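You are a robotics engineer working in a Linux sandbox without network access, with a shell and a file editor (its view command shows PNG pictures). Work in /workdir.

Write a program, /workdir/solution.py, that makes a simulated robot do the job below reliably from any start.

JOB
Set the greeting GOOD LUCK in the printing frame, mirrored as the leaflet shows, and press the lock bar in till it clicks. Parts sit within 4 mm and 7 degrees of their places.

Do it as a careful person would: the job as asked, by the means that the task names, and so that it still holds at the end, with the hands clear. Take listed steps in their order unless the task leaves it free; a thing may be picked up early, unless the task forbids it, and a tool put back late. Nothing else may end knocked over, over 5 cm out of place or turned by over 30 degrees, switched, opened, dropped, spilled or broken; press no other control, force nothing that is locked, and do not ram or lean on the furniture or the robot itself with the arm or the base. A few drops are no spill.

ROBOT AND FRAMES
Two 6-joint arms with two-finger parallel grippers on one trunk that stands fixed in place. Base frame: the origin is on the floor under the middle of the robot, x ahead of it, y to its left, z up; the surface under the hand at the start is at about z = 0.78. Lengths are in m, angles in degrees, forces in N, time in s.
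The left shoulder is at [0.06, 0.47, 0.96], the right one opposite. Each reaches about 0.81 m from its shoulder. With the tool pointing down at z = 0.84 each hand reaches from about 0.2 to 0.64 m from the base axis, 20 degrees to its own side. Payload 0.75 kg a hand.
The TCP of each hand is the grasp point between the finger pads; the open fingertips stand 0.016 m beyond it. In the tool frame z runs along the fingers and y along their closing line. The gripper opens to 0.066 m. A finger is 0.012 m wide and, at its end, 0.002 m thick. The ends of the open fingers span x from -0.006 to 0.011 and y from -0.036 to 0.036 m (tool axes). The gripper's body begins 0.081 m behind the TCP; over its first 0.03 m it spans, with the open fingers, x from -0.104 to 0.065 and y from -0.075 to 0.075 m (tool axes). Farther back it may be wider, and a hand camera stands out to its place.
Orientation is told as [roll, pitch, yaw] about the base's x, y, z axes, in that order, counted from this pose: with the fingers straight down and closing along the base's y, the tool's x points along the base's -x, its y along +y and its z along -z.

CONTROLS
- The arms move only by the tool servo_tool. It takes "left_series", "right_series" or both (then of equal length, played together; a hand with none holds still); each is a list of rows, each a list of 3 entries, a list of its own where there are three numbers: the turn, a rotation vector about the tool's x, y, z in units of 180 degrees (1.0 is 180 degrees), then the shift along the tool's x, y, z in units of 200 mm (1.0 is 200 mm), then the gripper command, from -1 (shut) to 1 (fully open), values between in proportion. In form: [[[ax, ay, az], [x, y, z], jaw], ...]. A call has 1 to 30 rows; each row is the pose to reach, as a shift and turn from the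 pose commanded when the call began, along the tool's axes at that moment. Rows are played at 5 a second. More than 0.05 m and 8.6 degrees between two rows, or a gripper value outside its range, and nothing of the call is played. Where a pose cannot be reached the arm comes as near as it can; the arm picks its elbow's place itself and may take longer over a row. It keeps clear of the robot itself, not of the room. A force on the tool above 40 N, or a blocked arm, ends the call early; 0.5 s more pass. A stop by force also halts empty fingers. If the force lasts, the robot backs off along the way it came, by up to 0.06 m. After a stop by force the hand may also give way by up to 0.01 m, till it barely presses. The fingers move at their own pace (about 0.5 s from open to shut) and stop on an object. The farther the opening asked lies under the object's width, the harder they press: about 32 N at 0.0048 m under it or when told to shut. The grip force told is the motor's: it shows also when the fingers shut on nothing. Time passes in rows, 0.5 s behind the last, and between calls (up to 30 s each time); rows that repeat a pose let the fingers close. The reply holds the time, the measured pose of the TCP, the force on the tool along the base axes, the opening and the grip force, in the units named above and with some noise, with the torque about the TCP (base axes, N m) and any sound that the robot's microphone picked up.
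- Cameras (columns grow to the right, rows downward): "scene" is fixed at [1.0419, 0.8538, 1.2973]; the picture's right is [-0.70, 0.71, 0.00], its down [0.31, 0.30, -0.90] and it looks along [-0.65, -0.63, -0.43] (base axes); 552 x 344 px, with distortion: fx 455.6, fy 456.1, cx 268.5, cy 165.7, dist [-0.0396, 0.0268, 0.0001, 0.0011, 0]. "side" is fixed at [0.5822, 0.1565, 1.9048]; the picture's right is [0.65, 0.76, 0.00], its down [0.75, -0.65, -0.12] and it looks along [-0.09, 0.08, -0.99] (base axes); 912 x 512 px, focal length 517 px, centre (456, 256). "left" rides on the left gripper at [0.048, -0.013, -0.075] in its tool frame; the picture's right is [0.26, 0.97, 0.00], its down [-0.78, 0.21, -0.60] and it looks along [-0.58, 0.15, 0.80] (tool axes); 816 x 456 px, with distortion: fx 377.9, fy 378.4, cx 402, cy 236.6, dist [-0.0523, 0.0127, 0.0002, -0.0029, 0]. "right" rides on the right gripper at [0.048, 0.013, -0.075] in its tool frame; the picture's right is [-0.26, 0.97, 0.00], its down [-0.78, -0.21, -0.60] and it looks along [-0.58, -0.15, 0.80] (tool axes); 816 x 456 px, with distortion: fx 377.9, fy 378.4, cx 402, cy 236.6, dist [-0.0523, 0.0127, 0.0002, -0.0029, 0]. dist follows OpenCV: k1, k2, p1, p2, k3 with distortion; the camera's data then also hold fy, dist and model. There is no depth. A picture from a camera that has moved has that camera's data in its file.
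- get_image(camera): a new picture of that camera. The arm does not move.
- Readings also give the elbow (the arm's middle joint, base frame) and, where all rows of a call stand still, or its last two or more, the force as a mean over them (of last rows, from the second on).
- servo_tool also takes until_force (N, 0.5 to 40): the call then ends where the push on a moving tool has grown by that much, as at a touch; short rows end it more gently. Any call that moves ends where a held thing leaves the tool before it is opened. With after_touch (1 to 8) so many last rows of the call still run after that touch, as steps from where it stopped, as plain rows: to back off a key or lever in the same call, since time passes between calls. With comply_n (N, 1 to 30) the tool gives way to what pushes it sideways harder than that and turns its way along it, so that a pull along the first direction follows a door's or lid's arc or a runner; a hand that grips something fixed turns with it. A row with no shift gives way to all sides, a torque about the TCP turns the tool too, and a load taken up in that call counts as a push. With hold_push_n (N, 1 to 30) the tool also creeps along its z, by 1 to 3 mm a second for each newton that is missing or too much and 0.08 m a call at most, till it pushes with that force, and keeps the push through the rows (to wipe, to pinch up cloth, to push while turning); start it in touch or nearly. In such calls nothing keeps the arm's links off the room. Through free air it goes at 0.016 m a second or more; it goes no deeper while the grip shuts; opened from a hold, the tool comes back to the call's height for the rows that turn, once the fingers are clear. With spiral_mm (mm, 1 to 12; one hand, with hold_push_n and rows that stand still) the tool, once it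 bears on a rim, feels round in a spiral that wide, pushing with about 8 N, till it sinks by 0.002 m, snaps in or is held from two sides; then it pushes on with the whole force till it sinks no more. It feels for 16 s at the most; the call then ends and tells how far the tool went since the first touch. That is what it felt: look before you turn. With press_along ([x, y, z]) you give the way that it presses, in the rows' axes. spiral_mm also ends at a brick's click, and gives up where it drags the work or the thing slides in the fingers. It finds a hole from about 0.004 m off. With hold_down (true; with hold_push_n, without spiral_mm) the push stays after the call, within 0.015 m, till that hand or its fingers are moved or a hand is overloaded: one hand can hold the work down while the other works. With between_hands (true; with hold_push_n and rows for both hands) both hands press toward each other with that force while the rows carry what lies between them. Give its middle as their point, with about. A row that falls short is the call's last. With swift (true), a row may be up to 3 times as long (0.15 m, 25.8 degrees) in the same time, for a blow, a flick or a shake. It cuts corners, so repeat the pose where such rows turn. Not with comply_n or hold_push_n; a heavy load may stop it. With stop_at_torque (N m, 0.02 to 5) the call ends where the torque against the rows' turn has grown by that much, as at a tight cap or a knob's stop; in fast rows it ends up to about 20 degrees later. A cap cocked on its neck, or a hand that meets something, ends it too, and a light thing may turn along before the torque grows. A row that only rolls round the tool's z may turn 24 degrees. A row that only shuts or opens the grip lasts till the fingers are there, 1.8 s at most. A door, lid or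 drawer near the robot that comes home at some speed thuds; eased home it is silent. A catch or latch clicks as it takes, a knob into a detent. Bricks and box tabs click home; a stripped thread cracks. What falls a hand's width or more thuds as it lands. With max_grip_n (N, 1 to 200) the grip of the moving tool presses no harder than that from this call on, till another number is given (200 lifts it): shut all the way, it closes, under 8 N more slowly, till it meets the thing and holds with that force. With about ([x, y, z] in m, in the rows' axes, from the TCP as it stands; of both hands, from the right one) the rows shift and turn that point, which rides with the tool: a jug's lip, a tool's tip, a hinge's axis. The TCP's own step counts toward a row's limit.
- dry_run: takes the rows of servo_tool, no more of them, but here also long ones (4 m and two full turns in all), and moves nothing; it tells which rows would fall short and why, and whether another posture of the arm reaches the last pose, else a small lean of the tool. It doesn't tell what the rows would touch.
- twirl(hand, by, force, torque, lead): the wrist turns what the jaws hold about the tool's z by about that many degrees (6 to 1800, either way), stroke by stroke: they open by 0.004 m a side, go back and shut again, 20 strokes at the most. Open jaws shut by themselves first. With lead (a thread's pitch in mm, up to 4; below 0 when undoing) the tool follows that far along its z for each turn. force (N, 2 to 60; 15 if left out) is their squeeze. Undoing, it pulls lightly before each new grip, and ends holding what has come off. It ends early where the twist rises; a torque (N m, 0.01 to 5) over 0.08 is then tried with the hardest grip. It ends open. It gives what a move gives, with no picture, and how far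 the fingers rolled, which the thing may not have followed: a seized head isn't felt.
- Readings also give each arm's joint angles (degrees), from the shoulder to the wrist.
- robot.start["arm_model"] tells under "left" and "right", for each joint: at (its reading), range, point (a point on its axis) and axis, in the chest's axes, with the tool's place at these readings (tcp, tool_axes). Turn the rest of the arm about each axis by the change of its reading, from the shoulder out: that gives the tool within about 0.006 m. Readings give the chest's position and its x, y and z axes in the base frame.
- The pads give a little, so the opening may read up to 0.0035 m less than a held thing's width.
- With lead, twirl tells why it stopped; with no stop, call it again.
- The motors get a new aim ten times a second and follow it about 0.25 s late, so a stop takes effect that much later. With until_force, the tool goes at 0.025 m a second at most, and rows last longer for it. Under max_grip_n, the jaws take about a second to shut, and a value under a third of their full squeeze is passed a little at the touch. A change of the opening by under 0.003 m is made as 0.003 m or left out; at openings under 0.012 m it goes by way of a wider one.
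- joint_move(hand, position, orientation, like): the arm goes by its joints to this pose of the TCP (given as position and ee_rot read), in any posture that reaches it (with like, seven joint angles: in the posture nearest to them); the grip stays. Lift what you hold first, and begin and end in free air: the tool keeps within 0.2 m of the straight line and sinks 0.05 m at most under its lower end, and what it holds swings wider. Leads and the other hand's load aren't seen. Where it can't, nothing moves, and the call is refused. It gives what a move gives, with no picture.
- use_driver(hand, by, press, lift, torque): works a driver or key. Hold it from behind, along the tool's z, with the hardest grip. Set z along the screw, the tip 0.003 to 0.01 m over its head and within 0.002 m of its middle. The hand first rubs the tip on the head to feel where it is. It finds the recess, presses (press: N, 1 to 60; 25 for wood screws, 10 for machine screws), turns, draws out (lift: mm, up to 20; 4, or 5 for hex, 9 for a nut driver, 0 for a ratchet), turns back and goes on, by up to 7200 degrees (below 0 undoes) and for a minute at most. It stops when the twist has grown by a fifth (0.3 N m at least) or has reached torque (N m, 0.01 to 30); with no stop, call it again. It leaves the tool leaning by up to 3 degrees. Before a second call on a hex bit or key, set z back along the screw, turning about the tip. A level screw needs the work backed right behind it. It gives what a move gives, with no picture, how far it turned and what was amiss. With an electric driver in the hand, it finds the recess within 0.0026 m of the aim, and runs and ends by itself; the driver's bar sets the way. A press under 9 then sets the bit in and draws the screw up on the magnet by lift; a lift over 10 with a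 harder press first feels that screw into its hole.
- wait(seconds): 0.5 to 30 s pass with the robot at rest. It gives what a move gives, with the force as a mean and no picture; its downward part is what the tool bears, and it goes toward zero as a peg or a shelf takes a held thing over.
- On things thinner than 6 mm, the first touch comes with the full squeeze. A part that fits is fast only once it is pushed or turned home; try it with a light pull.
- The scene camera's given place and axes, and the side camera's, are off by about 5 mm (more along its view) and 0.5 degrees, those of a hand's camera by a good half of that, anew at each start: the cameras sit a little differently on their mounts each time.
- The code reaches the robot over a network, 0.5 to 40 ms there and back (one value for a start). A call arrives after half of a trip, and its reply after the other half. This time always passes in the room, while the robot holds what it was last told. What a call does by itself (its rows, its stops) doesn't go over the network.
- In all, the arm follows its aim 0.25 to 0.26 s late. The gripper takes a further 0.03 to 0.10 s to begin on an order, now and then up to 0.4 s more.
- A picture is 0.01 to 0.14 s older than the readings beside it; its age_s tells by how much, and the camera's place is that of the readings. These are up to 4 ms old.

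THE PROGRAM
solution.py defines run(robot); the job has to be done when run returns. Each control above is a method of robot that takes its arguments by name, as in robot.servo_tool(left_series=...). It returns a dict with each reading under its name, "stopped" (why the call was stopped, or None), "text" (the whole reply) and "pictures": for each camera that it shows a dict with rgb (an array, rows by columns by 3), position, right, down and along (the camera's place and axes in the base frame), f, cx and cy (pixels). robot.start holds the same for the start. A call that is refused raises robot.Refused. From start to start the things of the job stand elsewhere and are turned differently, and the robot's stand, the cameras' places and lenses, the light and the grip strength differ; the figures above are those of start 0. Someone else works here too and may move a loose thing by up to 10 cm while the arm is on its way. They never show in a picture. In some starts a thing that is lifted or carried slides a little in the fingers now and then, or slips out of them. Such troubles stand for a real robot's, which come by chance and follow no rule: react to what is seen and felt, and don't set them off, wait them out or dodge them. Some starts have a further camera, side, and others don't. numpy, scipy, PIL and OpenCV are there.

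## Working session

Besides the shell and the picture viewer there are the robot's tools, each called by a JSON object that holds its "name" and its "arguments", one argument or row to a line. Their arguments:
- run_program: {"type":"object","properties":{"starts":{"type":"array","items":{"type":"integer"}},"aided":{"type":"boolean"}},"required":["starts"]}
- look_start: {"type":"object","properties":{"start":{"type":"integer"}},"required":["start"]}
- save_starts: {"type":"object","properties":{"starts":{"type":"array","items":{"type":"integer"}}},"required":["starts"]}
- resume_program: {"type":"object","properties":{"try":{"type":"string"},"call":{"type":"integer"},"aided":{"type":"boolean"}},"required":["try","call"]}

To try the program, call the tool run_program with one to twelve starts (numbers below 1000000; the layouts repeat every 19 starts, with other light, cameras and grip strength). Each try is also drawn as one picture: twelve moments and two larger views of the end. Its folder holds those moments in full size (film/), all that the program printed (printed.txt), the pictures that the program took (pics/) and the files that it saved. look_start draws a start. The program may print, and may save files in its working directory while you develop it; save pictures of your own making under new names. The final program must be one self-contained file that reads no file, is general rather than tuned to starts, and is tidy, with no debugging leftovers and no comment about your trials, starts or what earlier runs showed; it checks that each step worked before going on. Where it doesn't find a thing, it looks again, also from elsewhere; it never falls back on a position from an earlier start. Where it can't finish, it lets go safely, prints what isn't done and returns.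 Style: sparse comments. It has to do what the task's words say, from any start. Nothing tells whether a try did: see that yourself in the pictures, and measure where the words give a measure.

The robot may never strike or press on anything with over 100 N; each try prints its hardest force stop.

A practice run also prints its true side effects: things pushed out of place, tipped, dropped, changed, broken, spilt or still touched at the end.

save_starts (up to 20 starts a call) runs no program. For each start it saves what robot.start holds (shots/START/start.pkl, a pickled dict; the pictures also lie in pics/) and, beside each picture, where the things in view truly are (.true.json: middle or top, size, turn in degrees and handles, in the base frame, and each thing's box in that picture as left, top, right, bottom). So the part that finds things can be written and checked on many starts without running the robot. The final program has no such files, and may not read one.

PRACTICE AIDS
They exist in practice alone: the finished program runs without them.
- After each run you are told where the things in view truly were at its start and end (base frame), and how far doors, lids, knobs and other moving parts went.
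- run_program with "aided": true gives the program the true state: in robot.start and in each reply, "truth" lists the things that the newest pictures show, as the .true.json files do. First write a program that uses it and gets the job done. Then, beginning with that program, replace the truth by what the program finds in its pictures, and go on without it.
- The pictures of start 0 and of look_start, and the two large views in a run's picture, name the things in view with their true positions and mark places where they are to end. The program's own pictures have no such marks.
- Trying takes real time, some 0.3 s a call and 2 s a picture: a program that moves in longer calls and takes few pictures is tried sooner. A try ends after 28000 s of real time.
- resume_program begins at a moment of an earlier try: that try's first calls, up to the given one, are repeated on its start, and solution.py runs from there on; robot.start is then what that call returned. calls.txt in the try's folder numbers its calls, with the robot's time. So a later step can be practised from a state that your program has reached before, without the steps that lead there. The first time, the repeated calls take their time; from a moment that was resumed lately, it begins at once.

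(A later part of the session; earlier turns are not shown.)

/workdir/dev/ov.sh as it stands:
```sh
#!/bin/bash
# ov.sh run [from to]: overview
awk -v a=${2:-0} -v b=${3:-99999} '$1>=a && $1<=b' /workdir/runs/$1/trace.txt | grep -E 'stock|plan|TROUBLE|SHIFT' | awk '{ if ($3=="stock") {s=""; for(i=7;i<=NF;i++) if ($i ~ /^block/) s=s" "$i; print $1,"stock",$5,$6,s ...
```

```bash
cd /workdir; cat src/8_job.py
```

```text
# ---------------------------------------------------------------- the job

class Job(Workshop):
    """Moves the parts into the frame."""

    def __init__(self, robot):
        super().__init__(robot)
        self.unchecked = []
        self.searched = []
        self.sweeps = self.accepted = 0
        self.frame_home = self.frame_goal = None
        self.frame_limit = 4

    def stages(self, body, level):
        """Free poses on the board: none, upright ones, those on the side that it lies on, on any side.

        For an unread block, any side but the one that it lies on will do for upright.
        """
        def sides(faces):
            return sorted(transposed(faces), key=lambda side: -side[2] @ body.at[2, :3])

        if level == 0:
            return np.zeros((0, 4, 4))
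        if body.name == 'block':
            rests = sides(FACES)[level == 1:5]
        else:
            rests = [AXES, *sides(FACES[1:5 if body.name in LETTERS else 3])][:(1, 2, 5)[level - 1]]
        board, frame = self.find('board'), self.find('frame')
        things = self.boxes(body, board)[1 + len(STAND):] + (frame.boxes(self.frame_goal) if frame else [])
        return free_poses(body, board, things, np.array(rests))

    def costs(self, body, poses, holds, openings, ignored=()):
        hands = poses[:, None] @ holds
        costs = np.array([effort(arm, hands, openings, self.boxes(body, *ignored)) for arm in self.arms])
        costs += 100 * np.abs(origin(holds)[:, 1]) * (body.name == 'lock')
        for failed in self.failed:
            alike = (np.abs(hands[..., :3, 1] @ failed[:3, 1]) > 0.9) & (hands[..., :3, 2] @ failed[:3, 2] > 0.95)
            costs += 2 * (alike & (length(hands[..., :2, 3] - failed[:2, 3]) < 15 * MM))
        return costs

    def slot_costs(self, slot, frame_at, hands, openings):
        """Only near-upright grasps, with the camera high and the fingers off the neighbours, fit a slot."""
        lock, pitch = SLOTS[slot][0] == 'lock', np.arccos(np.clip(-hands[:, 2, 2], -1, 1))
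        poses = slot_poses(slot)[:, None] @ hands
        fits = np.tile((np.abs(hands[:, 0 if lock else 1, 1]) > 0.99) & (pitch < 31 * DEG) & (hands[:, 2, 0] > -0.2),
                       (len(poses), 1))
        if lock:
            row = (pose(place=SLOTS[slot - 1][1] * [0, 1, 1]), np.r_[POCKET[0], BLOCK_DEPTH, BLOCK_HEIGHT + RELIEF] / 2)
            points, radii = hand_balls(KNOB[0])
            fits[fits] = clearance(apply(poses[fits], points), radii, [row]) > 0.2 * MM
        way, grasp = np.nonzero(fits)
        poses = shifted(frame_at[..., None, :, :] @ poses[fits], 5 * MM * Z)
        costs = np.full((2, *frame_at.shape[:-2], *fits.shape), np.inf)
        costs[..., way, grasp] = [effort(arm, poses, openings[grasp], self.boxes(*self.bodies))
                                  + (pitch[grasp] / (30 * DEG)) ** 2 for arm in self.arms]
        return costs

    def plan(self, body, hands, openings, slot=None):
        """The next move on the way to the slot or, with no slot, to stand upright on the board."""
        frame, best = self.find('frame'), (np.inf,)
        goals = self.stages(body, 1) if slot is None else frame.at @ slot_poses(slot)
        costs = self.costs(body, body.at[None], hands, openings)
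        if np.isinf(costs).all() or not len(goals):
            return None
        costs = np.concatenate([costs, self.costs(body, goals, hands, openings) if slot is None
                                else self.slot_costs(slot, frame.at, hands, openings)], 1)
        for level in (0, 2, 3) if slot is None else range(4):
            self.keep_in_touch()
            stages = self.stages(body, level)
            detours = (length(origin(stages) - body.centre) + length(origin(stages) - frame.centre))[:, None] / 2
            stage_costs = self.costs(body, stages, hands, openings) + detours
            found = first_move(np.concatenate([costs, stage_costs], 1), len(goals))
            if found[0] < best[0]:
                best = (*found, np.concatenate([body.at[None], goals, stages]))
            if best[0] < (level + 2) * MOVE_COST + 1:
                break
        if len(best) == 1:
            return None
        _, arm, grasp, end, poses = best
        return self.arms[arm], hands[grasp], openings[grasp], poses[end], slot is not None and end <= len(goals)

    def grasp(self, arm, body, hold, opening):
        """Closes the fingers on a body, and gives its pose in the hand."""
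        arm.jaw = FULL_OPENING
        self.travel(arm, above(body.at @ hold, HOVER))
        self.failed.append(body.at @ hold)
        self.look(arm, body)
        goal = body.at @ hold
        if arm.room(goal[None], opening - 2 * MM, self.boxes(body))[0] < 0:
            raise Trouble(f'the {body.name} is not free for that grasp', body.centre)
        arm.jaw = opening
        arm.settle(above(goal, 18 * MM), 1.6 * MM)
        arm.settle(goal, tries=2)
        arm.grip(0)
        offset = origin(inverse(arm.hand()) @ goal)
        if not 0.38 * opening < arm.opening < opening - 3.5 * MM or length(offset) > 5 * MM:
            raise Trouble(f'the grasp of the {body.name} failed', body.centre)
        self.failed.pop()
        return shifted(inverse(hold), offset * [1, 0, 1])

    def let_go(self, arm, goal, play=JAW_PLAY):
        body, arm.load = arm.load, None
        body.expect(goal, LOOSE)
        self.bodies.append(body)
        arm.release(play)

    def put(self, arm, goal):
        body, hand = arm.load, goal @ inverse(arm.held)
        self.travel(arm, shifted(hand, HOVER * Z))
        sure = self.look(arm)
        low = apply(goal, body.hull)[:, 2].min() - apply(hand, arm.cargo())[:, 2].min()
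        hand = shifted(hand, (max(low, -MM) + (0.7 if sure else 4) * MM) * Z)
        arm.line(shifted(hand, 8 * MM * Z))
        if arm.hand()[2, 3] > hand[2, 3] + 14 * MM:
            self.bodies.append(Body('block', pose(place=origin(goal))))
            raise Trouble(f'something stands where the {body.name} was to go', origin(goal))
        arm.settle(hand, 2 * MM, 2)
        self.let_go(arm, shifted(goal, (origin(arm.hand() @ arm.held) - origin(goal)) * [1, 1, 0]))
        if body.name == 'block':
            self.inspect(body)
        else:
            self.look(arm, body)

    def inspect(self, block):
        side = max(axes(block.at).T, key=lambda axis: abs(axis[0]))
        self.scan(block.centre, 40 * MM, np.arctan(side[1] / side[0]))

    def slot_error(self, body, slot):
        errors = step_between(slot_poses(slot), inverse(self.find('frame').at) @ body.at)
        return np.abs(errors[length(errors[:, 3:]).argmin()])

    def seated(self):
        """The parts that stand in the frame in the right order, near enough to be pushed home.

        Those that were accepted before are allowed more.
        """
        result = []
        for slot, (name, _) in enumerate(SLOTS):
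            limit = np.r_[np.array([12, 18, 2.5] if name == 'spacer' else [7, 9, 2.5]) * MM, 6 * DEG, 6 * DEG, 15 * DEG]
            fitting = [body for body in self.contents() if body.name == name and body not in result
                       and (self.slot_error(body, slot) < limit * (1.4 if slot < self.accepted else 1)).all()]
            if not fitting or (name == 'lock' and not any(arm.heard_click for arm in self.arms)):
                break
            result.append(fitting[0])
        return result

    def entry(self, slot):
        """Where in the frame a part can come down clear of its neighbours."""
        frame, (name, home) = self.find('frame'), SLOTS[slot]
        half, place = SHAPES[name].half, home[:2].copy()
        for body, (_, other) in zip(self.seated(), SLOTS):
            points = apply(inverse(frame.at) @ body.at, body.hull)
            k = int(abs(other[1] - home[1]) > 5 * MM)
            points = points[np.abs(points[:, 1 - k] - home[1 - k]) < half[1 - k] + 10 * MM]
            place[k] = np.min(points[:, k] - half[k], initial=place[k])
        return place - np.array([2.5, 10.5 if name == 'spacer' else 2.5]) * MM

    def note_push(self, slot, lag):
        """The parts before a slot can't lag behind their places by more than its part does."""
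        frame = self.find('frame')
        for body, (_, home) in zip(self.seated(), SLOTS[:slot]):
            k = int(abs(home[1] - SLOTS[slot][1][1]) > 5 * MM)
            body.at = shifted(body.at, max((home - lag - origin(inverse(frame.at) @ body.at))[k], 0) * frame.at[:3, k])

    def insert(self, arm, slot, goal):
        """Lowers the load beside its neighbours and pushes it against them; a bar enters one end first."""
        body, frame, (name, home) = arm.load, self.find('frame'), SLOTS[slot]
        turned, bar = axes(inverse(frame.at) @ goal), name in ('spacer', 'lock')

        def hand(u, v, height, dip=0.0):
            return frame.at @ pose(about(Y, dip) @ turned, (u, v, home[2] + height)) @ inverse(arm.held)

        high, rim = BLOCK_HEIGHT + RELIEF + 4 * MM, POCKET[2] + 3 * MM
        self.travel(arm, hand(*self.entry(slot), high + 9 * MM))
        for _ in range(3):
            if not self.look(arm, frame) or arm.leeway(arm.joints(hand(*home[:2], 0))) < -3 * DEG:
                raise Trouble(f'the {name} has slipped in the fingers', frame.centre)
            (u, v), (end_u, end_v) = self.entry(slot), home[:2] + PUSH
            arm.settle(hand(u, v, high), MM)
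            if name == 'spacer':
                end_v, depth = v, 1.5 * MM
            elif name == 'lock':
                arm.line(hand(u, v, rim))
                v, depth = end_v, 2 * MM
                arm.line(hand(u, v, rim), pace=3 * MM)
            else:
                solid = [box for other in (frame, *self.contents()) for box in other.boxes()]
                depths = np.arange(1, 7.6, 0.5) * MM
                gaps = arm.room(np.array([hand(*home[:2], depth) for depth in depths]), arm.opening + 5 * MM, solid)
                depth = depths[np.argmax(gaps > min(3 * MM, gaps.max() - 0.2 * MM))]
            if bar:
                arm.line(hand(u, v, rim + 3 * MM, DIP), hand(u, v, POCKET[2], DIP), pace=4 * MM)
                arm.line(hand(end_u + 0.8 * MM, v, POCKET[2], DIP), hand(end_u + 0.8 * MM, v, 5.5 * MM),
                         hand(end_u, v, depth), pace=3 * MM)
            elif u - body.half[0] < 2 * MM - POCKET[0] / 2:
                arm.line(hand(u, v, rim))
                arm.line(hand(end_u, v, rim), hand(end_u, v, depth), pace=3 * MM)
            else:
                arm.line(hand(u, v, depth), pace=5 * MM)
            if not self.look(arm):
                raise Trouble(f'the {name} has slipped in the fingers', frame.centre)
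            sole = apply(inverse(frame.at) @ body.at, body.hull * [1, 1, 0] - home[2] * Z)
            if sole[:, 2].max() < POCKET[2] - 1.5 * MM:
                break
            arm.rise(high)
        else:
            raise Trouble(f'the {name} does not enter the frame', frame.centre)
        if name == 'lock':
            self.press(arm)
        elif not bar:
            arm.line(hand(*home[:2] + PUSH, depth + max(depth - sole[:, 2].mean(), 0)), pace=3 * MM)
        place = np.minimum(origin(inverse(frame.at) @ arm.hand() @ arm.held), home)
        self.note_push(slot, home - place)
        self.let_go(arm, frame.at @ pose(turned, np.r_[place[:2], home[2]]), 3 * MM)
        self.look(arm, body)
        if name == 'lock' and not arm.heard_click:
            raise Trouble('the lock has not clicked', frame.centre)

    def press(self, arm):
        """Bears down on the lock, harder and harder, till it clicks."""
        up, q = self.find('frame').at[:3, 2], arm.q
        for force in range(10, 50, 4):
            arm.push(q, -force * up)
            if arm.heard_click or arm.reply[arm.name + '_force'] @ up > 34.5:
                break
        arm.push(arm.q, 0 * up)

    def close_up(self, spacer):
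        """Straddles the first row and the spacer, and draws them together."""
        frame, span = self.find('frame'), BLOCK_DEPTH + SPACER[1]
        angles = grid((6, 3, 0), np.arange(-30, 31, 7.5), (0, 180)) * DEG
        turns = about(X, angles[:, 0]) @ about(Y, angles[:, 1]) @ about(Z, angles[:, 2]) @ DOWN
        height = POCKET[2] + 2.2 * MM + 5 * MM * np.abs(np.sin(angles[:, 1])) - span / 2 * np.sin(angles[:, 0])
        hands = frame.at @ pose(turns, (POCKET[1] - span) / 2 * Y + height[:, None] * Z)
        boxes = self.boxes(frame, *self.contents())
        costs = np.array([effort(arm, hands, FULL_OPENING, boxes) + (arm is not self.active) - 10 * angles[:, 0]
                          + 0.2 * np.abs(arm.joints(hands)[:, 5] - arm.q[5]) for arm in self.arms])
        which, best = np.unravel_index(costs.argmin(), costs.shape)
        if np.isinf(costs.min()):
            raise Trouble('the spacer is out of reach')
        arm, local = self.arms[which], inverse(frame.at) @ hands[best]
        arm.jaw = FULL_OPENING
        self.travel(arm, shifted(hands[best], HOVER * Z))
        self.look(arm, spacer)
        edge = apply(inverse(frame.at) @ spacer.at, spacer.hull)[:, 1].min()
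        aside = min(edge - 3 * MM + FULL_OPENING / 2 - local[1, 3], 0) * Y
        arm.settle(frame.at @ shifted(local, 18 * MM * Z + aside))
        arm.settle(frame.at @ shifted(local, aside), MM, 2)
        arm.grip(span + 12 * MM)
        arm.settle(frame.at @ shifted(local, 0.5 * MM * Y), MM, 2)
        arm.grip(span - 0.5 * MM)
        arm.release(6 * MM)
        self.note_push(SPACER_SLOT, 0 * Z)
        spacer.at = min(frame.at @ slot_poses(SPACER_SLOT), key=lambda at: -at[:3, 0] @ spacer.at[:3, 0])
        self.look(arm, spacer)

    def in_the_way(self, body):
        """The loose parts that keep the fingers from a body."""
        kept = [body, *self.seated()]
        apart = {other: length(other.centre - body.centre) for other in self.bodies
                 if other.name in MOVABLE and other not in kept}
        near = sorted((other for other in apart if apart[other] < 0.1), key=apart.get)
        for count in range(len(near) + 1):
            if np.isfinite(self.costs(body, body.at[None], *grasps(body), near[:count])).any():
                return near[:count][::-1]
        return []

    def move(self, candidates, slot=None):
        """Moves one of the candidates on or, if none can be grasped, a part that is in the way."""
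        def bodies():
            yield from candidates
            yield from self.in_the_way(candidates[0])

        for choice in (grasps, makeshift_grasps, shallow_grasps):
            for body in bodies():
                planned = self.plan(body, *choice(body), slot if body in candidates else None)
                if planned:
                    arm, hold, opening, goal, arrives = planned
                    arm.held, arm.load = self.grasp(arm, body, hold, opening), body
                    self.bodies.remove(body)
                    arm.rise(HOVER)
                    return self.insert(arm, slot, goal) if arrives else self.put(arm, goal)
        raise Trouble(f'there is no way to move the {candidates[0].name}', candidates[0].centre)

    def frame_costs(self, poses, first_slot):
        """How hard the frame is to fill at these poses; infinite where it would tip or is out of reach."""
        spots = apply(inverse(self.find('board').at) @ poses, np.array([0 * Z, SLOTS[-1][1]]))
        inside = ((BOARD[:2] / 2 - np.abs(spots[..., :2])).min(-1) - [13 * MM, 7 * MM]).min(-1)
        costs = np.where(inside > 0, 6 * np.exp(-np.abs(inside) / (6 * MM)), np.inf)
        for slot in (0, 3, 4, 5, 8, 9):
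            some = np.isfinite(costs)
            if slot >= first_slot and some.any():
                holds = grasps(Body(SLOTS[slot][0], np.eye(4)))
                costs[some] += self.slot_costs(slot, poses[some], *holds).min((0, 2, 3))
        return costs

    def shift_frame(self, first_slot):
        """Draws the frame a little way to where it stands firm and within reach."""
        frame, board, contents = self.find('frame'), self.find('board'), self.contents()
        steps = grid(*[np.arange(-44, 45, 5.5) * MM] * 2, np.arange(-24, 25, 12) * DEG)
        steps = steps[length(steps[:, :2]) < 45 * MM]
        floor = board.centre[2] + BOARD[2] / 2 + FRAME[2] - POCKET[2]
        poses = pose(about(Z, heading(self.frame_home) + steps[:, 2]),
                     np.c_[origin(self.frame_home)[:2] + steps[:, :2], np.full(len(steps), floor)])
        halfway = nudged(frame.at, step_between(frame.at, poses) / 2)
        swept = np.hstack([apply(halfway, frame.hull), apply(poses, frame.hull)])
        others = [body for body in self.bodies if body not in (frame, board, *contents)]
        loose = np.array([body.name in MOVABLE for body in others])
        gaps = np.array([clearance(swept, 0, body.boxes()) for body in others]).reshape(-1, len(poses))
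        touched = gaps < np.where(loose, 10 * MM, 3 * MM)[:, None]
        tolls = np.where(loose, MOVE_COST, 1000) @ touched
        costs = self.frame_costs(poses, first_slot) + tolls + 20 * length(steps * [1, 1, 0.06])
        if costs.min() > min(1000, self.frame_costs(frame.at[None], first_slot)[0] - 1):
            if np.isfinite(self.frame_limit):
                self.frame_limit = np.inf
                return None
            raise Trouble('there is no good place for the frame', frame.centre)
        goal = self.frame_goal = poses[costs.argmin()]
        if tolls[costs.argmin()]:
            return self.move([body for body, hit in zip(others, touched[:, costs.argmin()]) if hit])
        holds, openings = grasps(frame)
        costs = (self.costs(frame, frame.at[None], holds, openings)
                 + self.costs(frame, goal[None], holds, openings, contents))[:, 0]
        which, best = np.unravel_index(costs.argmin(), costs.shape)
        if np.isinf(costs.min()):
            raise Trouble('the frame cannot be grasped', frame.centre)
        arm, self.frame_goal, self.frame_limit = self.arms[which], None, np.inf
        held = self.grasp(arm, frame, holds[best], openings[best])
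        arm.line(shifted(goal, 1.5 * MM * Z) @ inverse(held), pace=4 * MM)
        arm.settle(goal @ inverse(held), tries=2)
        for body in (*contents, frame):
            body.at = goal @ inverse(frame.at) @ body.at
        arm.release(JAW_PLAY)
        self.look(arm, frame)

    def search(self, name):
        """Looks for a part among the unread blocks, which it brings into view, or all over the table."""
        def unread(place, reach):
            return min((body for body in self.bodies if body.name == 'block' and length(body.centre - place) < reach
                        and sum(length(body.centre - spot) < 15 * MM for spot in self.searched) <= self.sweeps),
                       key=lambda body: length((body.centre - place) * [1, 0.4, 1]), default=None)

        board = self.find('board')
        block = unread(board.centre, 1) if name in LETTERS else None
        if block:
            self.inspect(block)
            again = unread(block.centre, 15 * MM)
            self.searched.append(block.centre)
            if again:
                self.move([again])
                self.searched.pop()
        elif self.hints and name in LETTERS:
            self.scan(self.hints.pop(0), 40 * MM)
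        elif self.sweeps < 4:
            self.sweeps += 1
            self.take_stock(self.sweep(self.sweeps), board.centre + 0.02 * X, (0.5, 0.8))
        else:
            raise Trouble(f'the {name} is not to be seen')

    def step(self):
        """Does the next thing that is to be done."""
        frame, seated = self.find('frame'), self.seated()
        if frame is None:
            return self.search('frame')
        if self.frame_home is None or length(frame.centre - origin(self.frame_home)) > 0.06:
            self.frame_home = frame.at
        slot = self.accepted = len(seated)
        name = SLOTS[slot][0]
        strays = [body for body in self.contents() if body not in seated]
        parts = [body for body in strays or self.bodies if body.name == name and body not in seated]
        if strays and parts != strays:
            self.move(sorted(strays, key=lambda body: -body.centre[2]))
            self.scan(frame.centre, 0.07)
        elif self.frame_costs(frame.at[None], slot)[0] >= self.frame_limit:
            self.shift_frame(slot)
        elif slot == SPACER_SLOT + 1 and self.slot_error(seated[-1], SPACER_SLOT)[[1, 5]] @ [1, 0.045] > 3.5 * MM:
            self.close_up(seated[-1])
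        elif parts:
            self.move(sorted(parts, key=lambda body: -body.at[2, 2]), slot)
        else:
            self.search(name)

    def free_hand(self):
        """Brings the working hand up into free air, and finds out whether it still holds its load."""
        arm = self.active
        if arm.load and arm.opening < 6 * MM:
            arm.load = None
        if not arm.load and arm.jaw < FULL_OPENING:
            arm.grip(min(max(arm.jaw, arm.opening + 5 * MM), FULL_OPENING))
        arm.rise(np.clip(TABLE_HEIGHT + 0.09 - arm.hand()[2, 3], 0, 0.07))
        arm.jump(arm.q)

    def set_aside(self, arm):
        body, hold = arm.load, inverse(arm.held)[None]
        body.at = arm.hand() @ arm.held
        poses = self.stages(body, 3)
        costs = self.costs(body, poses, hold, arm.opening + JAW_PLAY)[self.arms.index(arm), :, 0]
        if not np.isfinite(costs).any():
            raise Trouble(f'there is no place for the {body.name}')
        self.put(arm, poses[(costs + 3 * length(origin(poses) - body.centre)).argmin()])

    def set_down(self, arm):
        arm.rise(TABLE_HEIGHT + BOARD[2] + 2 * MM - apply(arm.hand(), arm.cargo())[:, 2].min())
        self.let_go(arm, arm.hand() @ arm.held)

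    def recover(self):
        if self.active:
            self.free_hand()
            if self.active.load:
                self.set_aside(self.active)
        while self.unchecked and self.bodies:
            board = self.find('board')
            reach = BOARD / 2 - [30 * MM, 10 * MM, 0]
            self.scan(np.clip(self.unchecked.pop(), board.centre - reach, board.centre + reach + 0.06 * X), 0.12)

    def work(self):
        """Goes on step by step; whatever goes wrong, the hand is freed and the place is looked at anew."""
        troubles, upset = 0, False
        for _ in range(80):
            try:
                if upset:
                    self.recover()
                    upset = False
                if len(self.bodies) < 2:
                    self.survey(troubles)
                if len(self.seated()) == len(SLOTS) or troubles > 14:
                    break
                self.step()
            except Exception as error:
                print(f'Trouble: {error}')
                troubles, upset = troubles + 1, True
                if getattr(error, 'place', None) is not None:
                    self.unchecked.append(error.place)
                if troubles > 17:
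                    break

    def finish(self):
        """Puts down what is still held, clears the hands away and tells what is not done."""
        for rid in (self.set_aside, self.set_aside, self.set_down) if self.active else ():
            try:
                self.free_hand()
                if self.active.load:
                    rid(self.active)
                self.park(self.active)
                break
            except Exception as error:
                print(f'Trouble: {error}')
        left = [name for name, _ in SLOTS[len(self.seated()):]]
        print(f"Not set in the frame: {', '.join(left)}." if left else 'GOOD LUCK is set and the lock has clicked.')


def run(robot):
    job = Job(robot)
    job.work()
    job.finish()
```

```bash
cd /workdir; cat src/7_shop.py; ls runs | tail -14
```

```text
# ---------------------------------------------------------------- keeping track

TABLE = (pose(place=(TABLE_EDGE + 0.4, 0, TABLE_HEIGHT - 0.05)), np.array([0.4, 1, 0.05]))
STAND = [(pose(place=(-0.1, 0, 0.8)), np.array([0.3, 0.7, 0.048])),
         *((pose(place=(0.06, y, 0.9)), np.array([0.1, 0.1, 0.11])) for y in (-0.47, 0.47))]
SHIFTS = grid(*[np.arange(-3, 4) * MM] * 2, np.arange(-3, 4, 1.5) * MM, [0], [0], [0])
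SLIDES = grid(*[np.arange(-7, 8) * MM] * 2, [0], [0], [0], np.arange(-6, 7) * DEG)
MOVES = grid(*[np.arange(-6, 7) * MM] * 2, [-MM, 0, MM], [0], [0], np.arange(-12, 13, 3) * DEG)
SLIPS = grid(np.arange(-9, 10) * MM, [0], np.arange(-3, 8) * MM, [0], np.arange(-18, 19, 3) * DEG, [0])


def elsewhere(attempt):
    """A shift for the viewpoints of a search: none at first, then another one each time."""
    return 0.04 * bool(attempt) * about(Z, 2.4 * attempt)[:, 0]


class Workshop:
    """The arms, the things at rest, and the looks that keep their poses up to date."""

    def __init__(self, robot):
        self.robot = robot
        self.arms = [Arm(robot, name) for name in ('left', 'right')]
        self.bodies = []
        self.leaflet = (pose(place=(0.5, 0.45, 0.9)), np.array([0.22, 0.29, 0.15]))
        self.active = None
        self.failed = []
        self.hints = []
        self.next_call = 0

    def keep_in_touch(self):
        """Calls the robot now and then in long computations, so that the link doesn't fall silent."""
        if time.process_time() > self.next_call:
            self.robot.wait(seconds=0.5)
            self.next_call = time.process_time() + 10

    def find(self, name):
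        return next((body for body in self.bodies if body.name == name), None)

    def boxes(self, *without):
        return [TABLE, *STAND, self.leaflet,
                *(box for body in self.bodies if body not in without for box in body.boxes())]

    def contents(self):
        frame = self.find('frame')
        return [body for body in self.bodies if frame and body is not frame and body.name != 'board'
                and (np.abs(origin(inverse(frame.at) @ body.at)) < [*FRAME[:2] / 2 - 3 * MM, 0.06]).all()]

    def expect_at_rest(self, body, lenience=1):
        """Sets a body flat on the board, or between the frame's walls, if it nearly stands so."""
        frame, board = self.find('frame'), self.find('board')
        carrier = frame if body in self.contents() else None
        ground = frame.at if carrier else board.at @ pose(place=BOARD[2] / 2 * Z)
        local = inverse(ground) @ body.at
        up = np.round(local[2, :3]) @ axes(local).T
        level = pose(turn(cross(up, Z)) @ axes(local), origin(local))
        points = apply(level, body.hull)
        gap, shift = points[:, 2].min(), 0 * Z
        if carrier:
            shift = np.maximum(-POCKET / 2 - points.min(0), 0) + np.minimum(POCKET / 2 - points.max(0), 0)
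        if body is board:
            body.expect(body.anchor, FIXED)
        elif abs(up[2] - 1) < 0.001 * lenience ** 2 and abs(gap) < 1.5 * MM * lenience:
            body.expect(ground @ shifted(level, np.r_[shift[:2], -gap]),
                        SLIDING if body is frame else STANDING * (1 + bool(carrier)), carrier=carrier)
        else:
            body.expect(body.at, np.maximum(SEEN, SLIDING * (body is frame)), carrier=carrier)

    def level(self, views, body):
        """Sets a body flat unless the pictures speak against it."""
        share, at = support(views, body, self.bodies)[0], body.at
        self.expect_at_rest(body, 3)
        refine(views, [body], self.bodies, (4, 3, 2))
        if support(views, body, self.bodies)[0] < share - 0.1:
            body.at = at

    def park(self, arm):
        arm.drift = np.eye(4)
        arm.travel(pose(DOWN, (0.2, 0.4 * arm.side, 1.08)), self.boxes())

    def travel(self, arm, goal):
        if self.active not in (None, arm):
            self.park(self.active)
        self.active, arm.drift = arm, np.eye(4)
        self.failed.append(goal)
        arm.travel(goal, self.boxes())
        self.failed.pop()

    def photo(self, arm):
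        return View(arm, self.robot.get_image(camera=arm.name)['pictures'][arm.name])

    def tour(self, stops):
        views = []
        for arm, spot, eye, roll in stops:
            hand, arm.jaw = arm.viewpoint(spot, eye, self.boxes(), roll), FULL_OPENING
            if hand is not None and (self.active is not arm or arm.route(hand, self.boxes()) is not None):
                self.travel(arm, hand)
                views.append(self.photo(arm))
        return views

    def sweep(self, attempt):
        """Views of the whole board and of the table around it."""
        views, middle = [], self.find('board').centre + elsewhere(attempt)
        for arm in sorted(self.arms, key=lambda arm: arm is not self.active):
            spots = [middle + [x, y * arm.side, 0.01] for x, y in (
                (0.15, 0), (0.15, 0.12), (0.15, 0.24), (0.05, 0.26), (0.05, 0.13), (0.04, 0.01),
                (-0.08, 0.01), (-0.08, 0.13), (-0.08, 0.26))]
            views += self.tour((arm, spot, spot + [-0.03, 0, 0.24], roll) for spot, roll in
                               zip(spots, (150, 110, 150, 100, 140, 80, 20, -40, -100)))
        return views

    def survey(self, attempt):
        """Calibrates both arms and their cameras on the table, and finds the things."""
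        for arm in self.arms:
            if arm.command is None:
                arm.jump(arm.q - np.array([0, 14, 0, 0, 0, 0]) * DEG)
        self.park(self.arms[1])
        views, aside = [], elsewhere(attempt)
        stops = (((0.38, 0.15), (0.3, 0.22, 1.18), -120), ((0.4, 0), (0.36, 0.05, 1.16), -40),
                 ((0.38, -0.1), (0.22, 0.02, 1.16), 40), ((0.42, 0.12), (0.4, 0.1, 1.18), 140))
        for arm in self.arms:
            side = np.array([1, arm.side, 1])
            views += self.tour((arm, side * (*spot, TABLE_HEIGHT) + aside, side * eye + aside, roll)
                               for spot, eye, roll in stops)
            find_fingers(arm, [view for view in views if view.arm is arm])
        calibrate(views, match_features(views))
        board = find_board(views)
        if board is None:
            raise Trouble('the board is not to be seen')
        self.bodies = [board]
        self.note_leaflet(views)
        views += self.sweep(attempt)
        pairs = match_features(views)
        calibrate(views, pairs)
        self.keep_in_touch()
        board.anchor = shifted(board.at, (TABLE_HEIGHT + BOARD[2] / 2 - board.centre[2]) * Z)
        board.doubt[2] = 0.3 * MM
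        refine(views, [board], [], (8, 5, 3, 2, 2), True, self.arms, pairs)
        board.expect(board.at, FIXED)
        self.note_leaflet(views)
        self.take_stock(views, board.centre + 0.02 * X, (0.4, 0.68))

    def note_leaflet(self, views):
        """The hands keep off the leaflet or, if it doesn't show, off all the room beyond the board's end."""
        board = self.find('board')
        sheet = find_leaflet(views[:8], board) or find_leaflet(views, board)
        if sheet:
            self.leaflet = (sheet.boxes()[0][0], LEAFLET / 2 + 8 * MM)
        else:
            self.leaflet = (pose(about(Y, -LEAFLET_SLOPE), board.centre + [-0.005, 0.5, 0.13]),
                            np.array([0.18, 0.235, 0.05]))

    def track(self, views, bodies, solids, sought=None):
        """Fits the cameras to the bodies and these to the pictures; gives those that don't show."""
        frame = self.find('frame')
        group = [frame, *self.contents()] if frame in bodies else []
        bodies = list(dict.fromkeys(group + bodies))
        for body in bodies:
            self.expect_at_rest(body)
        for view in views:
            view.at = shifted(view.at, -best_step([view], bodies, solids, SHIFTS)[:3])
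        refine(views, bodies, solids, (3, 2), cameras=True)
        if group:
            slide(views, [frame, *(body for body in group[1:] if body is not sought)], solids, SLIDES)
        wedged = sought in group and sought.name == 'spacer'
        if sought not in (None, frame):
            sought.doubt = SOUGHT
            slide(views, [sought], solids, MOVES * [not wedged, 1, 1, 1, 1, 20 * MM / length(sought.half)])
        refine(views, bodies, solids, (3, 2), cameras=True)
        for body in bodies:
            if body in (*group, sought) and body.name != 'block':
                tilts = (0, -RIM_TILT, RIM_TILT) if wedged and body is sought else (0,)
                seek(views, body, [other for other in solids if other is not body], tilts)
        hits = {body: edge_hits(nearest_views(views, body.centre) or views, body, solids) for body in bodies}
        if group and len(hits[frame]) < 60:
            hits[frame] = np.concatenate([hits[body] for body in group])
        missing = [body for body in bodies if hits[body].sum() < max(0.55 * len(hits[body]), 8 * (body is sought))]
        for body in bodies:
            if body in missing or body.name == 'board':
                body.at = body.expected
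        return missing

    def take_stock(self, views, middle, size):
        """Checks the things known in an area, forgets those that are gone and finds the others."""
        board, *inside = [body for body in self.bodies if body.name == 'board'
                          or (np.abs(body.centre - middle)[:2] < np.array(size) / 2).all()]
        gone = self.track(views, [board, *inside], self.bodies) if inside else []
        self.bodies = [body for body in self.bodies if body not in inside or not (body in gone or body.name == 'block')]
        for body in self.contents():
            if body in inside:
                self.level(nearest_views(views, body.centre), body)
        known = self.bodies + [arm.load for arm in self.arms if arm.load]
        wanted = [name for name in ('frame', 'spacer', 'lock') if name not in [body.name for body in known]]
        for body in find_things(views, middle, size, self.bodies, wanted, self.leaflet):
            self.bodies += [body] if body else []
            self.keep_in_touch()
        for body in [body for body in self.bodies if body not in known]:
            near = nearest_views(views, body.centre)
            share = polish(near, body, self.bodies)
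            self.level(near, body)
            body.elastic = False
            afloat = apply(body.at, body.hull)[:, 2].min() > board.centre[2] + BOARD[2] and body not in self.contents()
            twins = [other for other in self.bodies if other.name == body.name != 'block']
            if body.name in LETTERS and (read_face(views, body, AXES, self.bodies) or (0,))[0] < 0.68:
                body.forget_letter()
            elif len(twins) > max(1, ''.join(ROWS).count(body.name)):
                trust = [(twin.at[2, 2] > 0.7) + support(views, twin, self.bodies)[0] for twin in twins]
                twins[np.argmin(trust)].forget_letter()
            if body.name == 'block' and (share < 0.66 or afloat):
                self.bodies.remove(body)
                self.hints += [body.centre] * (len(views) > 5)

    def scan(self, middle, radius, yaw=0.0):
        """Looks at an area from four sides and from above, and takes stock of it."""
        middle = np.r_[middle[:2], TABLE_HEIGHT + 0.015]
        arm = min(self.arms, key=lambda arm: length(arm.shoulder - middle))
        ways = np.insert(about(Z, yaw + np.arange(4) * np.pi / 2)[:, :, 0], 2, 0.4 * Z, 0)
        top = middle + (0.09 + 1.2 * radius) * Z
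        views = self.tour((arm, middle + way * [1, 1, 0] * radius / 4, top + 0.11 * way, None) for way in ways)
        if len(views) > 2:
            self.take_stock(views, middle, (2 * radius, 2 * radius))

    def look(self, arm, sought=None):
        """Corrects the poses of the hand, of the things near it and of what it holds.

        Tells whether the held thing, if any, is seen in the fingers.
        """
        view, solids = self.photo(arm), list(self.bodies)
        if arm.load:
            arm.load.at = arm.hand() @ arm.held
            solids.append(arm.load)
        near = [body for body in self.bodies if length(body.centre - origin(arm.hand())) < 0.13 + length(body.half)]
        name = sought and sought.name
        if sought in self.track([view], near, solids, sought):
            if name in LETTERS and sought not in self.contents():
                sought.forget_letter()
            raise Trouble(f'the {name} is not where it was', sought.centre)
        arm.drift = view.at @ inverse(arm.camera(view.q))
        if name not in (None, 'frame'):
            self.level([view], sought)
        if name in LETTERS and misread(view, sought, self.bodies):
            sought.forget_letter()
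            raise Trouble(f'the {name} was misread', sought.centre)
        return not arm.load or self.check_hold(arm, view)

    def check_hold(self, arm, view):
        hand, load, fits = arm.hand(), arm.load, []
        firm = HELD * [1, 1, 1, 1, 0.08 if load.name == 'lock' else 1, 1]  # the rounded knob shows its roll poorly
        for doubt, handicap in ((firm, 0), (SLIPPED, 0.1)):
            load.expect(hand @ arm.held, doubt, axes(hand))
            if handicap:
                load.at = nudged(load.at, best_step([view], [load], self.bodies, SLIPS, axes(hand)))
            refine([view], [load], self.bodies, (5, 3, 2, 2))
            fits.append((support([view], load, self.bodies)[0] - handicap, load.at))
        share, load.at = max(fits, key=lambda fit: fit[0])
        seen = share > (0.62 if load.name in LETTERS else 0.5)
        if seen:
            arm.held = inverse(hand) @ load.at
        return seen
026_start148
027_start134
028_start150
028_start151
028_start152
028_start153
028_start154
028_start155
028_start156
028_start157
028_start158
028_start159
028_start160
028_start161
```

```bash
cd /workdir/dev; ./ov.sh 028_start154 | head -70; cat /workdir/runs/028_start154/printed.txt | head -20
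```

```text
68 stock 26 @464,36,200 block(585,-125,13
68 SHIFT [477 -8 794]
82 SHIFTED [453 -45 793] False
93 stock 5 @585,-125,40 block(586,-125,13
94 block right a1 38 -> 53 [586 -124 793 ] -> [363 -133 799] stage
103 TROUBLE something stands where the block was to go
124 stock 5 @413,-135,40 block(363,-134,20
137 stock 5 @364,-134,120 
138 G right a2 1 -> 1 [412 -134 801] -> [363 -183 801] stage
153 G right a0 45 -> 45 [362 -184 801] -> [363 -73 799] stage
168 G right a1 7 -> 7 [361 -75 799] -> [423 -10 804] SLOT
185 O left a1 15 -> 15 [415 146 799] -> [423 -33 804] SLOT
203 O left a1 23 -> 23 [542 111 799] -> [423 -56 804] SLOT
221 D right a1 1 -> 1 [368 -142 799] -> [423 -78 804] SLOT
239 spacer left a1 23 -> 23 [371 99 796] -> [443 -44 801] SLOT
267 L left a1 8 -> 8 [499 121 799] -> [363 36 799] stage
284 L right a1 15 -> 15 [364 36 799] -> [463 -8 804] SLOT
303 U left a0 8 -> 8 [472 251 799] -> [363 36 799] stage
318 U right a1 15 -> 15 [364 35 799] -> [463 -30 804] SLOT
338 C left a0 33 -> 45 [565 252 795] -> [363 -73 799] stage
355 C right a1 8 -> 7 [363 -74 799] -> [463 -53 804] SLOT
374 K right a1 1 -> 1 [374 -14 799] -> [463 -76 804] SLOT
397 lock right a2 1 -> 1 [434 -183 798 ] -> [443 -164 798 ] stage
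414 lock right a0 37 -> 53 [443 -163 798 ] -> [443 -164 794] stage
429 lock right a0 8 -> 8 [443 -163 794] -> [485 -44 799] SLOT
GOOD LUCK is set and the lock has clicked.
cpu 154 calls 457 pics 109 1 ['something stands where the block was to ']
```

```bash
cd /workdir/dev; ./ov.sh 028_start157 | grep -n -B3 -A3 TROUBLE | head -70; cat ../src/3_arm.py
```

```text
12-197 O left a1 15 -> 15 [476 61 800] -> [416 -28 799] stage
13-215 O right a1 8 -> 8 [417 -29 800] -> [499 -89 804] SLOT
14-238 D left a0 23 -> 53 [570 62 795] -> [416 -38 799] stage
15:245 TROUBLE the grasp of the D failed
16-261 stock 5 @572,62,120 
17-262 D left a0 27 -> 53 [572 63 794] -> [416 -38 799] stage
18-278 D right a1 8 -> 8 [417 -40 799] -> [492 -68 804] SLOT
--
23-380 U right a1 1 -> 1 [366 -18 799] -> [469 -125 804] SLOT
24-401 C left a2 15 -> 15 [376 172 801] -> [376 31 801] stage
25-417 C right a0 45 -> 45 [376 31 801] -> [386 -148 799] stage
26:428 TROUBLE something stands where the C was to go
27-452 stock 5 @387,-148,120 
28-452 C right a1 1 -> 1 [396 -220 799] -> [462 -103 804] SLOT
29-470 K left a0 22 -> 23 [516 40 799] -> [366 -28 799] stage


# ---------------------------------------------------------------- arms

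UPPER_ARM, BEND, FOREARM, WRIST = np.hypot(0.05955, 0.3), np.arctan2(0.05955, 0.3), 0.3, 0.1998
JOINT_LOW = np.array([-110, -70, 24, -100, 14, -168]) * DEG
JOINT_HIGH = np.array([110, 62, 150, 100, 116, 168]) * DEG
FINGERTIPS = pose(place=(2.85 * MM, 0, 16.2 * MM))
FULL_OPENING, JAW_PLAY, HOVER = 66 * MM, 8 * MM, 32 * MM
# Hand frame: the tool's axes, between the fingertips. Rows: z, back x, front x, inner y, outer y.
FINGER = np.array([[0, -4.85, 4.85, 0, 2.6], [-37, -18.6, 12.1, 3.84, 19.15],
                   [-55, -25, 16, 5.7, 25.5], [-80, -30, 22, 8, 29]]) * MM
HAND_BALLS = np.array(
    [[x, y, -107, 15] for x in (-12, 8) for y in range(-64, 65, 16)]
    + [[x, y, z, 14] for x, z in ((-96, -118), (-91, -129), (-79, -135), (-67, -141)) for y in (-14, 0, 14)]
    + [[-45, 0, -140, 20], [51, -8, -93, 16], [51, 8, -93, 16]]
    + [[0, 0, z, 38] for z in range(-140, -216, -25)]) * MM


def finger_section(z):
    return [np.interp(-z, -FINGER[:, 0], FINGER[:, k]) for k in range(1, 5)]


def finger_points():
    points = []
    for z in -np.r_[0:32:4, 32:81:8] * MM:
        back, front, inner, outer = finger_section(z)
        front += 10 * MM * (-78 * MM < z < -58 * MM)
        points += [[x, outer, z] for x in np.linspace(back, front, 3 if z > -6 * MM else 5)]
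        points += [[back, inner, z], [front, inner, z]]
    return np.array(points)


FINGER_POINTS = finger_points()


def hand_balls(opening):
    points = np.vstack([FINGER_POINTS, FINGER_POINTS * [1, -1, 1], HAND_BALLS[:, :3]])
    radii = np.r_[np.zeros(2 * len(FINGER_POINTS)), HAND_BALLS[:, 3]]
    sides = np.repeat([0.5, -0.5, 0], [len(FINGER_POINTS)] * 2 + [len(HAND_BALLS)])
    return points + np.multiply.outer(opening, np.outer(sides, Y)), radii


def read_pose(position, angles):
    return pose(Rotation.from_euler('xyz', angles, degrees=True).as_matrix() @ DOWN, position)


def gravity_load(q):
    """What the arm's weight asks of each joint, in arbitrary units."""
    upper, fore = q[..., 1] + BEND, q[..., 1] + q[..., 2]
    c, s, c4, s4 = np.cos(fore), np.sin(fore), np.cos(q[..., 3]), np.sin(q[..., 3])
    c5, s5 = np.cos(q[..., 4]), np.sin(q[..., 4])
    tool = s * c5 + c * c4 * s5
    elbow = s + 0.4 * tool
    return np.stack([0 * s, np.sin(upper) + 0.5 * elbow, elbow, -s * s4 * s5,
                     c * s5 + s * c4 * c5, 0 * s], -1)


class Arm:
    """Kinematics, their calibration, and moves that make up for sag and friction."""

    # Joint offsets, the camera's mount, and the give of the joints under load.
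    SPREAD = np.r_[np.array([1.5, 1.5, 2, 2, 2, 4]) * DEG, [3 * MM] * 3, [0.4 * DEG] * 3,
                   np.array([0.01, 0.7, 0.7, 0.5, 0.5, 0.01]) * DEG]
    SAG = np.array([0, 0.98, 0.5, 0.35, 0.22, 0]) * DEG
    DRAG = np.array([0.15, 0.24, 0.33, 0.1, 0.17, 0.17]) * DEG
    GIVE_PER_TORQUE = np.array([0.18, 0.18, 0.22, 0.45, 0.45, 0.45]) * DEG
    DRAG_PER_LOAD = np.array([0, 0.48, 0.08, 0.08, 0, 0]) * DEG

    def __init__(self, robot, name):
        self.robot, self.name = robot, name
        start = robot.start
        self.side = 1 if name == 'left' else -1
        self.shoulder = np.round(np.add(start['chest position'],
                                        start['arm_model'][name]['point'][1]), 3)
        self.heard_click = False
        self.read(start)
        picture = start['pictures'][name]
        u, _, v = np.linalg.svd(np.array([picture[k] for k in ('right', 'down', 'along')]).T)
        self.mount = inverse(self.forward(self.q)) @ pose(u @ v, picture['position'])
        self.camera_in_hand = inverse(FINGERTIPS) @ self.mount
        self.calibration = np.zeros(len(self.SPREAD))
        self.drift = np.eye(4)
        self.command, self.way = None, np.zeros(6)
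        self.jaw = FULL_OPENING
        self.load = self.held = None

    def read(self, reply):
        """Takes the joint angles from their own readings and from the tool's together."""
        self.reply, self.opening = reply, reply[self.name + '_width']
        self.heard_click |= any(sound in str(reply.get('heard')) for sound in ('snap', 'click'))
        q = np.delete(reply[self.name + '_joint angles'], 2) * DEG * [-self.side, 1, 1, -self.side, 1, -self.side]
        tool = read_pose(reply[self.name + '_position'], reply[self.name + '_ee_rot'])
        weights = np.repeat([0.03 * DEG / (0.07 * MM), 0.6], 3)
        slopes = step_between(self.forward(q), self.forward(q + 1e-5 * np.eye(6))) / 1e-5 * weights
        self.q = q + np.linalg.solve(slopes @ slopes.T + np.eye(6),
                                     slopes @ (step_between(self.forward(q), tool) * weights))

    def elbow(self, q):
        return self.shoulder + UPPER_ARM * (about(Z, q[..., 0]) @ about(Y, q[..., 1] + BEND))[..., 2]

    def forward(self, q):
        fore = about(Z, q[..., 0]) @ about(Y, q[..., 1] + q[..., 2])
        tool = fore @ about(Z, q[..., 3]) @ about(Y, q[..., 4]) @ about(Z, q[..., 5])
        return pose(tool, self.elbow(q) + FOREARM * fore[..., 2] + WRIST * tool[..., 2])

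    def backward(self, tool):
        wrist = origin(tool) - WRIST * tool[..., :3, 2] - self.shoulder
        bend = np.arccos(np.clip((dot(wrist, wrist) - UPPER_ARM ** 2 - FOREARM ** 2)
                                 / (2 * UPPER_ARM * FOREARM), -1, 1))
        lean = (np.arctan2(length(wrist[..., :2]), wrist[..., 2])
                - np.arctan2(FOREARM * np.sin(bend), UPPER_ARM + FOREARM * np.cos(bend)))
        swing = np.arctan2(wrist[..., 1], wrist[..., 0])
        rest = transposed(about(Z, swing) @ about(Y, lean + bend)) @ axes(tool)
        return np.stack([swing, lean - BEND, bend + BEND,
                         np.arctan2(rest[..., 1, 2], rest[..., 0, 2]),
                         np.arccos(np.clip(rest[..., 2, 2], -1, 1)),
                         np.arctan2(rest[..., 2, 1], -rest[..., 2, 0])], -1)

    def camera(self, q, calibration=None):
        c = self.calibration if calibration is None else calibration
        true = q + c[..., :6] + c[..., 12:] * gravity_load(q)
        return self.forward(true) @ nudged(self.mount, c[..., 6:12])

    def hand(self, q=None):
        return self.drift @ self.camera(self.q if q is None else q) @ inverse(self.camera_in_hand)

    def joints(self, hand):
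        c = self.calibration
        tool = self.camera_in_hand @ inverse(nudged(self.mount, c[6:12]))
        q = self.backward(inverse(self.drift) @ hand @ tool) - c[:6]
        return q - c[12:] * gravity_load(q)

    @staticmethod
    def leeway(q):
        return np.minimum(q - JOINT_LOW, JOINT_HIGH - q).min(-1)

    def cargo(self):
        """Points of what the hand holds, in the hand's frame."""
        return apply(self.held, self.load.hull) if self.load else np.zeros((0, 3))

    def room(self, hands, opening, boxes, cargo=np.zeros((0, 3))):
        """The gap between the boxes and the hand, its forearm and what it holds."""
        points, radii = hand_balls(opening)
        if len(cargo):
            points, radii = np.vstack([points, cargo]), np.r_[radii, np.zeros(len(cargo))]
        elbow = self.elbow(self.joints(hands))[:, None]
        wrist = apply(hands, -Z[None] * (WRIST + FINGERTIPS[2, 3]))
        forearm = wrist + np.linspace(0, 1, 9)[:, None] * (elbow - wrist)
        return np.minimum(clearance(apply(hands, points), radii, boxes),
                          clearance(forearm, 0.04, boxes))

    def aim(self, q, way):
        """The command that brings the joints to q when they move the given ways."""
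        load = gravity_load(q)
        return q - self.SAG * load + way * (self.DRAG + self.DRAG_PER_LOAD * np.abs(load))

    def jump(self, q):
        """An absolute move; it also tells what the motors are commanded to."""
        command = self.aim(q, np.zeros(6))
        tool = self.forward(command)
        angles = Rotation.from_matrix(axes(tool) @ DOWN).as_euler('xyz', degrees=True)
        self.read(self.robot.joint_move(hand=self.name, position=origin(tool).tolist(),
                                        orientation=angles.tolist()))
        self.command, self.way = command, np.zeros(6)

    def send(self, commands):
        path = [self.command]
        for command in commands:
            step = step_between(self.forward(path[-1]), self.forward(command))
            count = 1 + int(max(length(step[:3]) / (40 * MM), length(step[3:]) / (7.6 * DEG)))
            path += list(np.linspace(path[-1], command, count + 1)[1:])
        for first in range(1, len(path), 30):
            batch = np.array(path[first:first + 30])
            steps = inverse(self.forward(self.command)) @ self.forward(batch)
            rows = [[(rotvec(axes(step)) / np.pi).tolist(), (origin(step) / 0.2).tolist(),
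                     float(np.clip(2 * self.jaw / FULL_OPENING - 1, -1, 1))] for step in steps]
            self.read(self.robot.servo_tool(**{self.name + '_series': rows}))
            self.command, stop = batch[-1], self.reply['stopped']
            if stop or 'out of reach' in self.reply['text']:
                self.command = self.aim(self.q, np.zeros(6))
                raise Trouble(f"the {self.name} arm was stopped: {stop or 'out of reach'}",
                              origin(self.hand()) if stop else None)

    def follow(self, path):
        last, commands = self.q, []
        for q in path:
            moves = np.abs(q - last) > 0.04 * DEG
            last, self.way = np.where(moves, q, last), np.where(moves, np.sign(q - last), self.way)
            commands.append(self.aim(q, self.way))
        self.send(commands + commands[-1:])

    def line(self, *goals, pace=6 * MM):
        """Straight moves that slow down toward their ends."""
        hands = [self.hand()]
        for goal in goals:
            step = step_between(hands[-1], goal)
            rows = max(length(step[:3]) / pace, length(step[3:]) / (3 * DEG), 0.01)
            left = np.r_[np.arange(0.7, rows, 1)[::-1], [0.2] * int(rows > 0.3), 0] / rows
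            hands += list(nudged(hands[-1], (1 - left[:, None]) * step))
        self.follow(self.joints(np.array(hands[1:])))

    def settle(self, goal, within=1.3 * MM, tries=3):
        for _ in range(tries):
            self.line(goal)
            if length(step_between(self.hand(), goal) * [1, 1, 0.5, 0.02, 0.02, 0.02]) < within:
                break

    def rise(self, height):
        self.line(shifted(self.hand(), height * Z), pace=10 * MM)

    def push(self, q, force):
        """Bears with about that force on what the hand touches at q."""
        torques = (origin(self.forward(q + 1e-5 * np.eye(6))) - origin(self.forward(q))) / 1e-5 @ force
        self.send([self.aim(q, np.tanh(torques)) + self.GIVE_PER_TORQUE * torques] * 2)

    def route(self, goal, boxes):
        """Joint angles from here to the goal, as low and straight as the boxes allow; None if blocked."""
        here, q = self.hand(), self.joints(goal)
        share = np.linspace(0, 1, 41)[:, None]
        ramp = np.minimum(1, 5 * np.minimum(share, 1 - share))
        turning = self.hand(self.q + share * (q - self.q))
        straight = pose(axes(turning), origin(here) + share * (origin(goal) - origin(here)))
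        best = (-np.inf, None)
        for detour in sorted(grid([0, -.04, -.08, -.14], [0, -.06, -.13], [0, .02, .04, .07, .12, .2]), key=length):
            for base in (straight, turning):
                hands = shifted(base, ramp * detour)
                path = self.joints(hands)
                if (self.leeway(path).min() < min(self.leeway(self.q), 0) - 5 * DEG
                        or np.abs(np.diff(path, axis=0)).max() > 25 * DEG):
                    continue
                gap = self.room(hands, max(self.jaw, self.opening), boxes, self.cargo())
                margin = (gap - (min(gap[0], gap[-1], 12 * MM) - MM) * (1 - ramp[:, 0])
                          - 12 * MM * ramp[:, 0]).min()
                if margin >= 0:
                    return path
                best = max(best, (gap.min(), path), key=lambda found: found[0])
        return best[1] if best[0] > min(0, self.room(here[None], self.opening, boxes, self.cargo())[0]) - MM else None

    def travel(self, goal, boxes):
        path = self.route(goal, boxes)
        if path is None:
            raise Trouble(f'the {self.name} hand has no free way')
        tools = self.forward(path)
        steps = step_between(tools[:-1], tools[1:])
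        pace = 24 * MM if self.load else 30 * MM
        effort = np.r_[0, np.cumsum(np.maximum(length(steps[:, :3]) / pace,
                                               length(steps[:, 3:]) / (6.4 * DEG)) + 1e-6)]
        ease = [0.15, 0.6] if effort[-1] > 1.5 else []
        inner = np.linspace(0.6 * bool(ease), effort[-1] - 0.6 * bool(ease), int(effort[-1]) + 2)
        marks = np.r_[inner, effort[-1] - np.array(ease[:1]), effort[-1]]
        self.follow(np.array([np.interp(marks, effort, joint) for joint in path.T]).T)
        if length(origin(self.hand()) - origin(goal)) > 16 * MM:
            raise Trouble(f'the {self.name} arm fell short')

    def grip(self, opening):
        self.jaw = opening
        self.send([self.command])

    def release(self, play):
        self.grip(min(self.opening + play + 1.5 * MM, FULL_OPENING))
        self.rise(HOVER)
        self.grip(FULL_OPENING)

    def viewpoint(self, spot, eye, boxes, roll):
        """A hand pose that shows the spot beside the fingers, from near the eye."""
        distance = length(eye - spot)
        slopes = grid(*[np.arange(-1.2, 1.3, 0.15)] * 2)
        toward = unit(np.c_[slopes, np.ones(len(slopes))])
        toward = toward[np.argsort(-toward @ (eye - spot))[:120]]
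        level = turn(unit(cross(Z, toward)) * np.arccos(toward[:, 2:])) @ DOWN
        turns = level[:, None] @ about(Z, np.arange(0, 360, 15) * DEG) @ about(X, -6 * DEG)
        cameras = pose(turns, (spot + distance * toward)[:, None]).reshape(-1, 4, 4)
        hands = cameras @ inverse(self.camera_in_hand)
        q = self.joints(hands)
        cost = (length(origin(cameras) - eye) / distance * 5 + 0.3 * np.abs(q - self.q)[:, :5].sum(1)
                + (2 * hands[:, 2, 2] if roll is None else 0.5 * np.abs(q[:, 5] - roll * DEG * self.side)))
        order = [k for k in np.argsort(cost) if self.leeway(q[k]) > 4 * DEG]
        for first in range(0, len(order), 60):
            batch = hands[order[first:first + 60]]
            free = self.room(batch, FULL_OPENING, boxes) > 20 * MM
            if free.any():
                return batch[free.argmax()]
        return None
```

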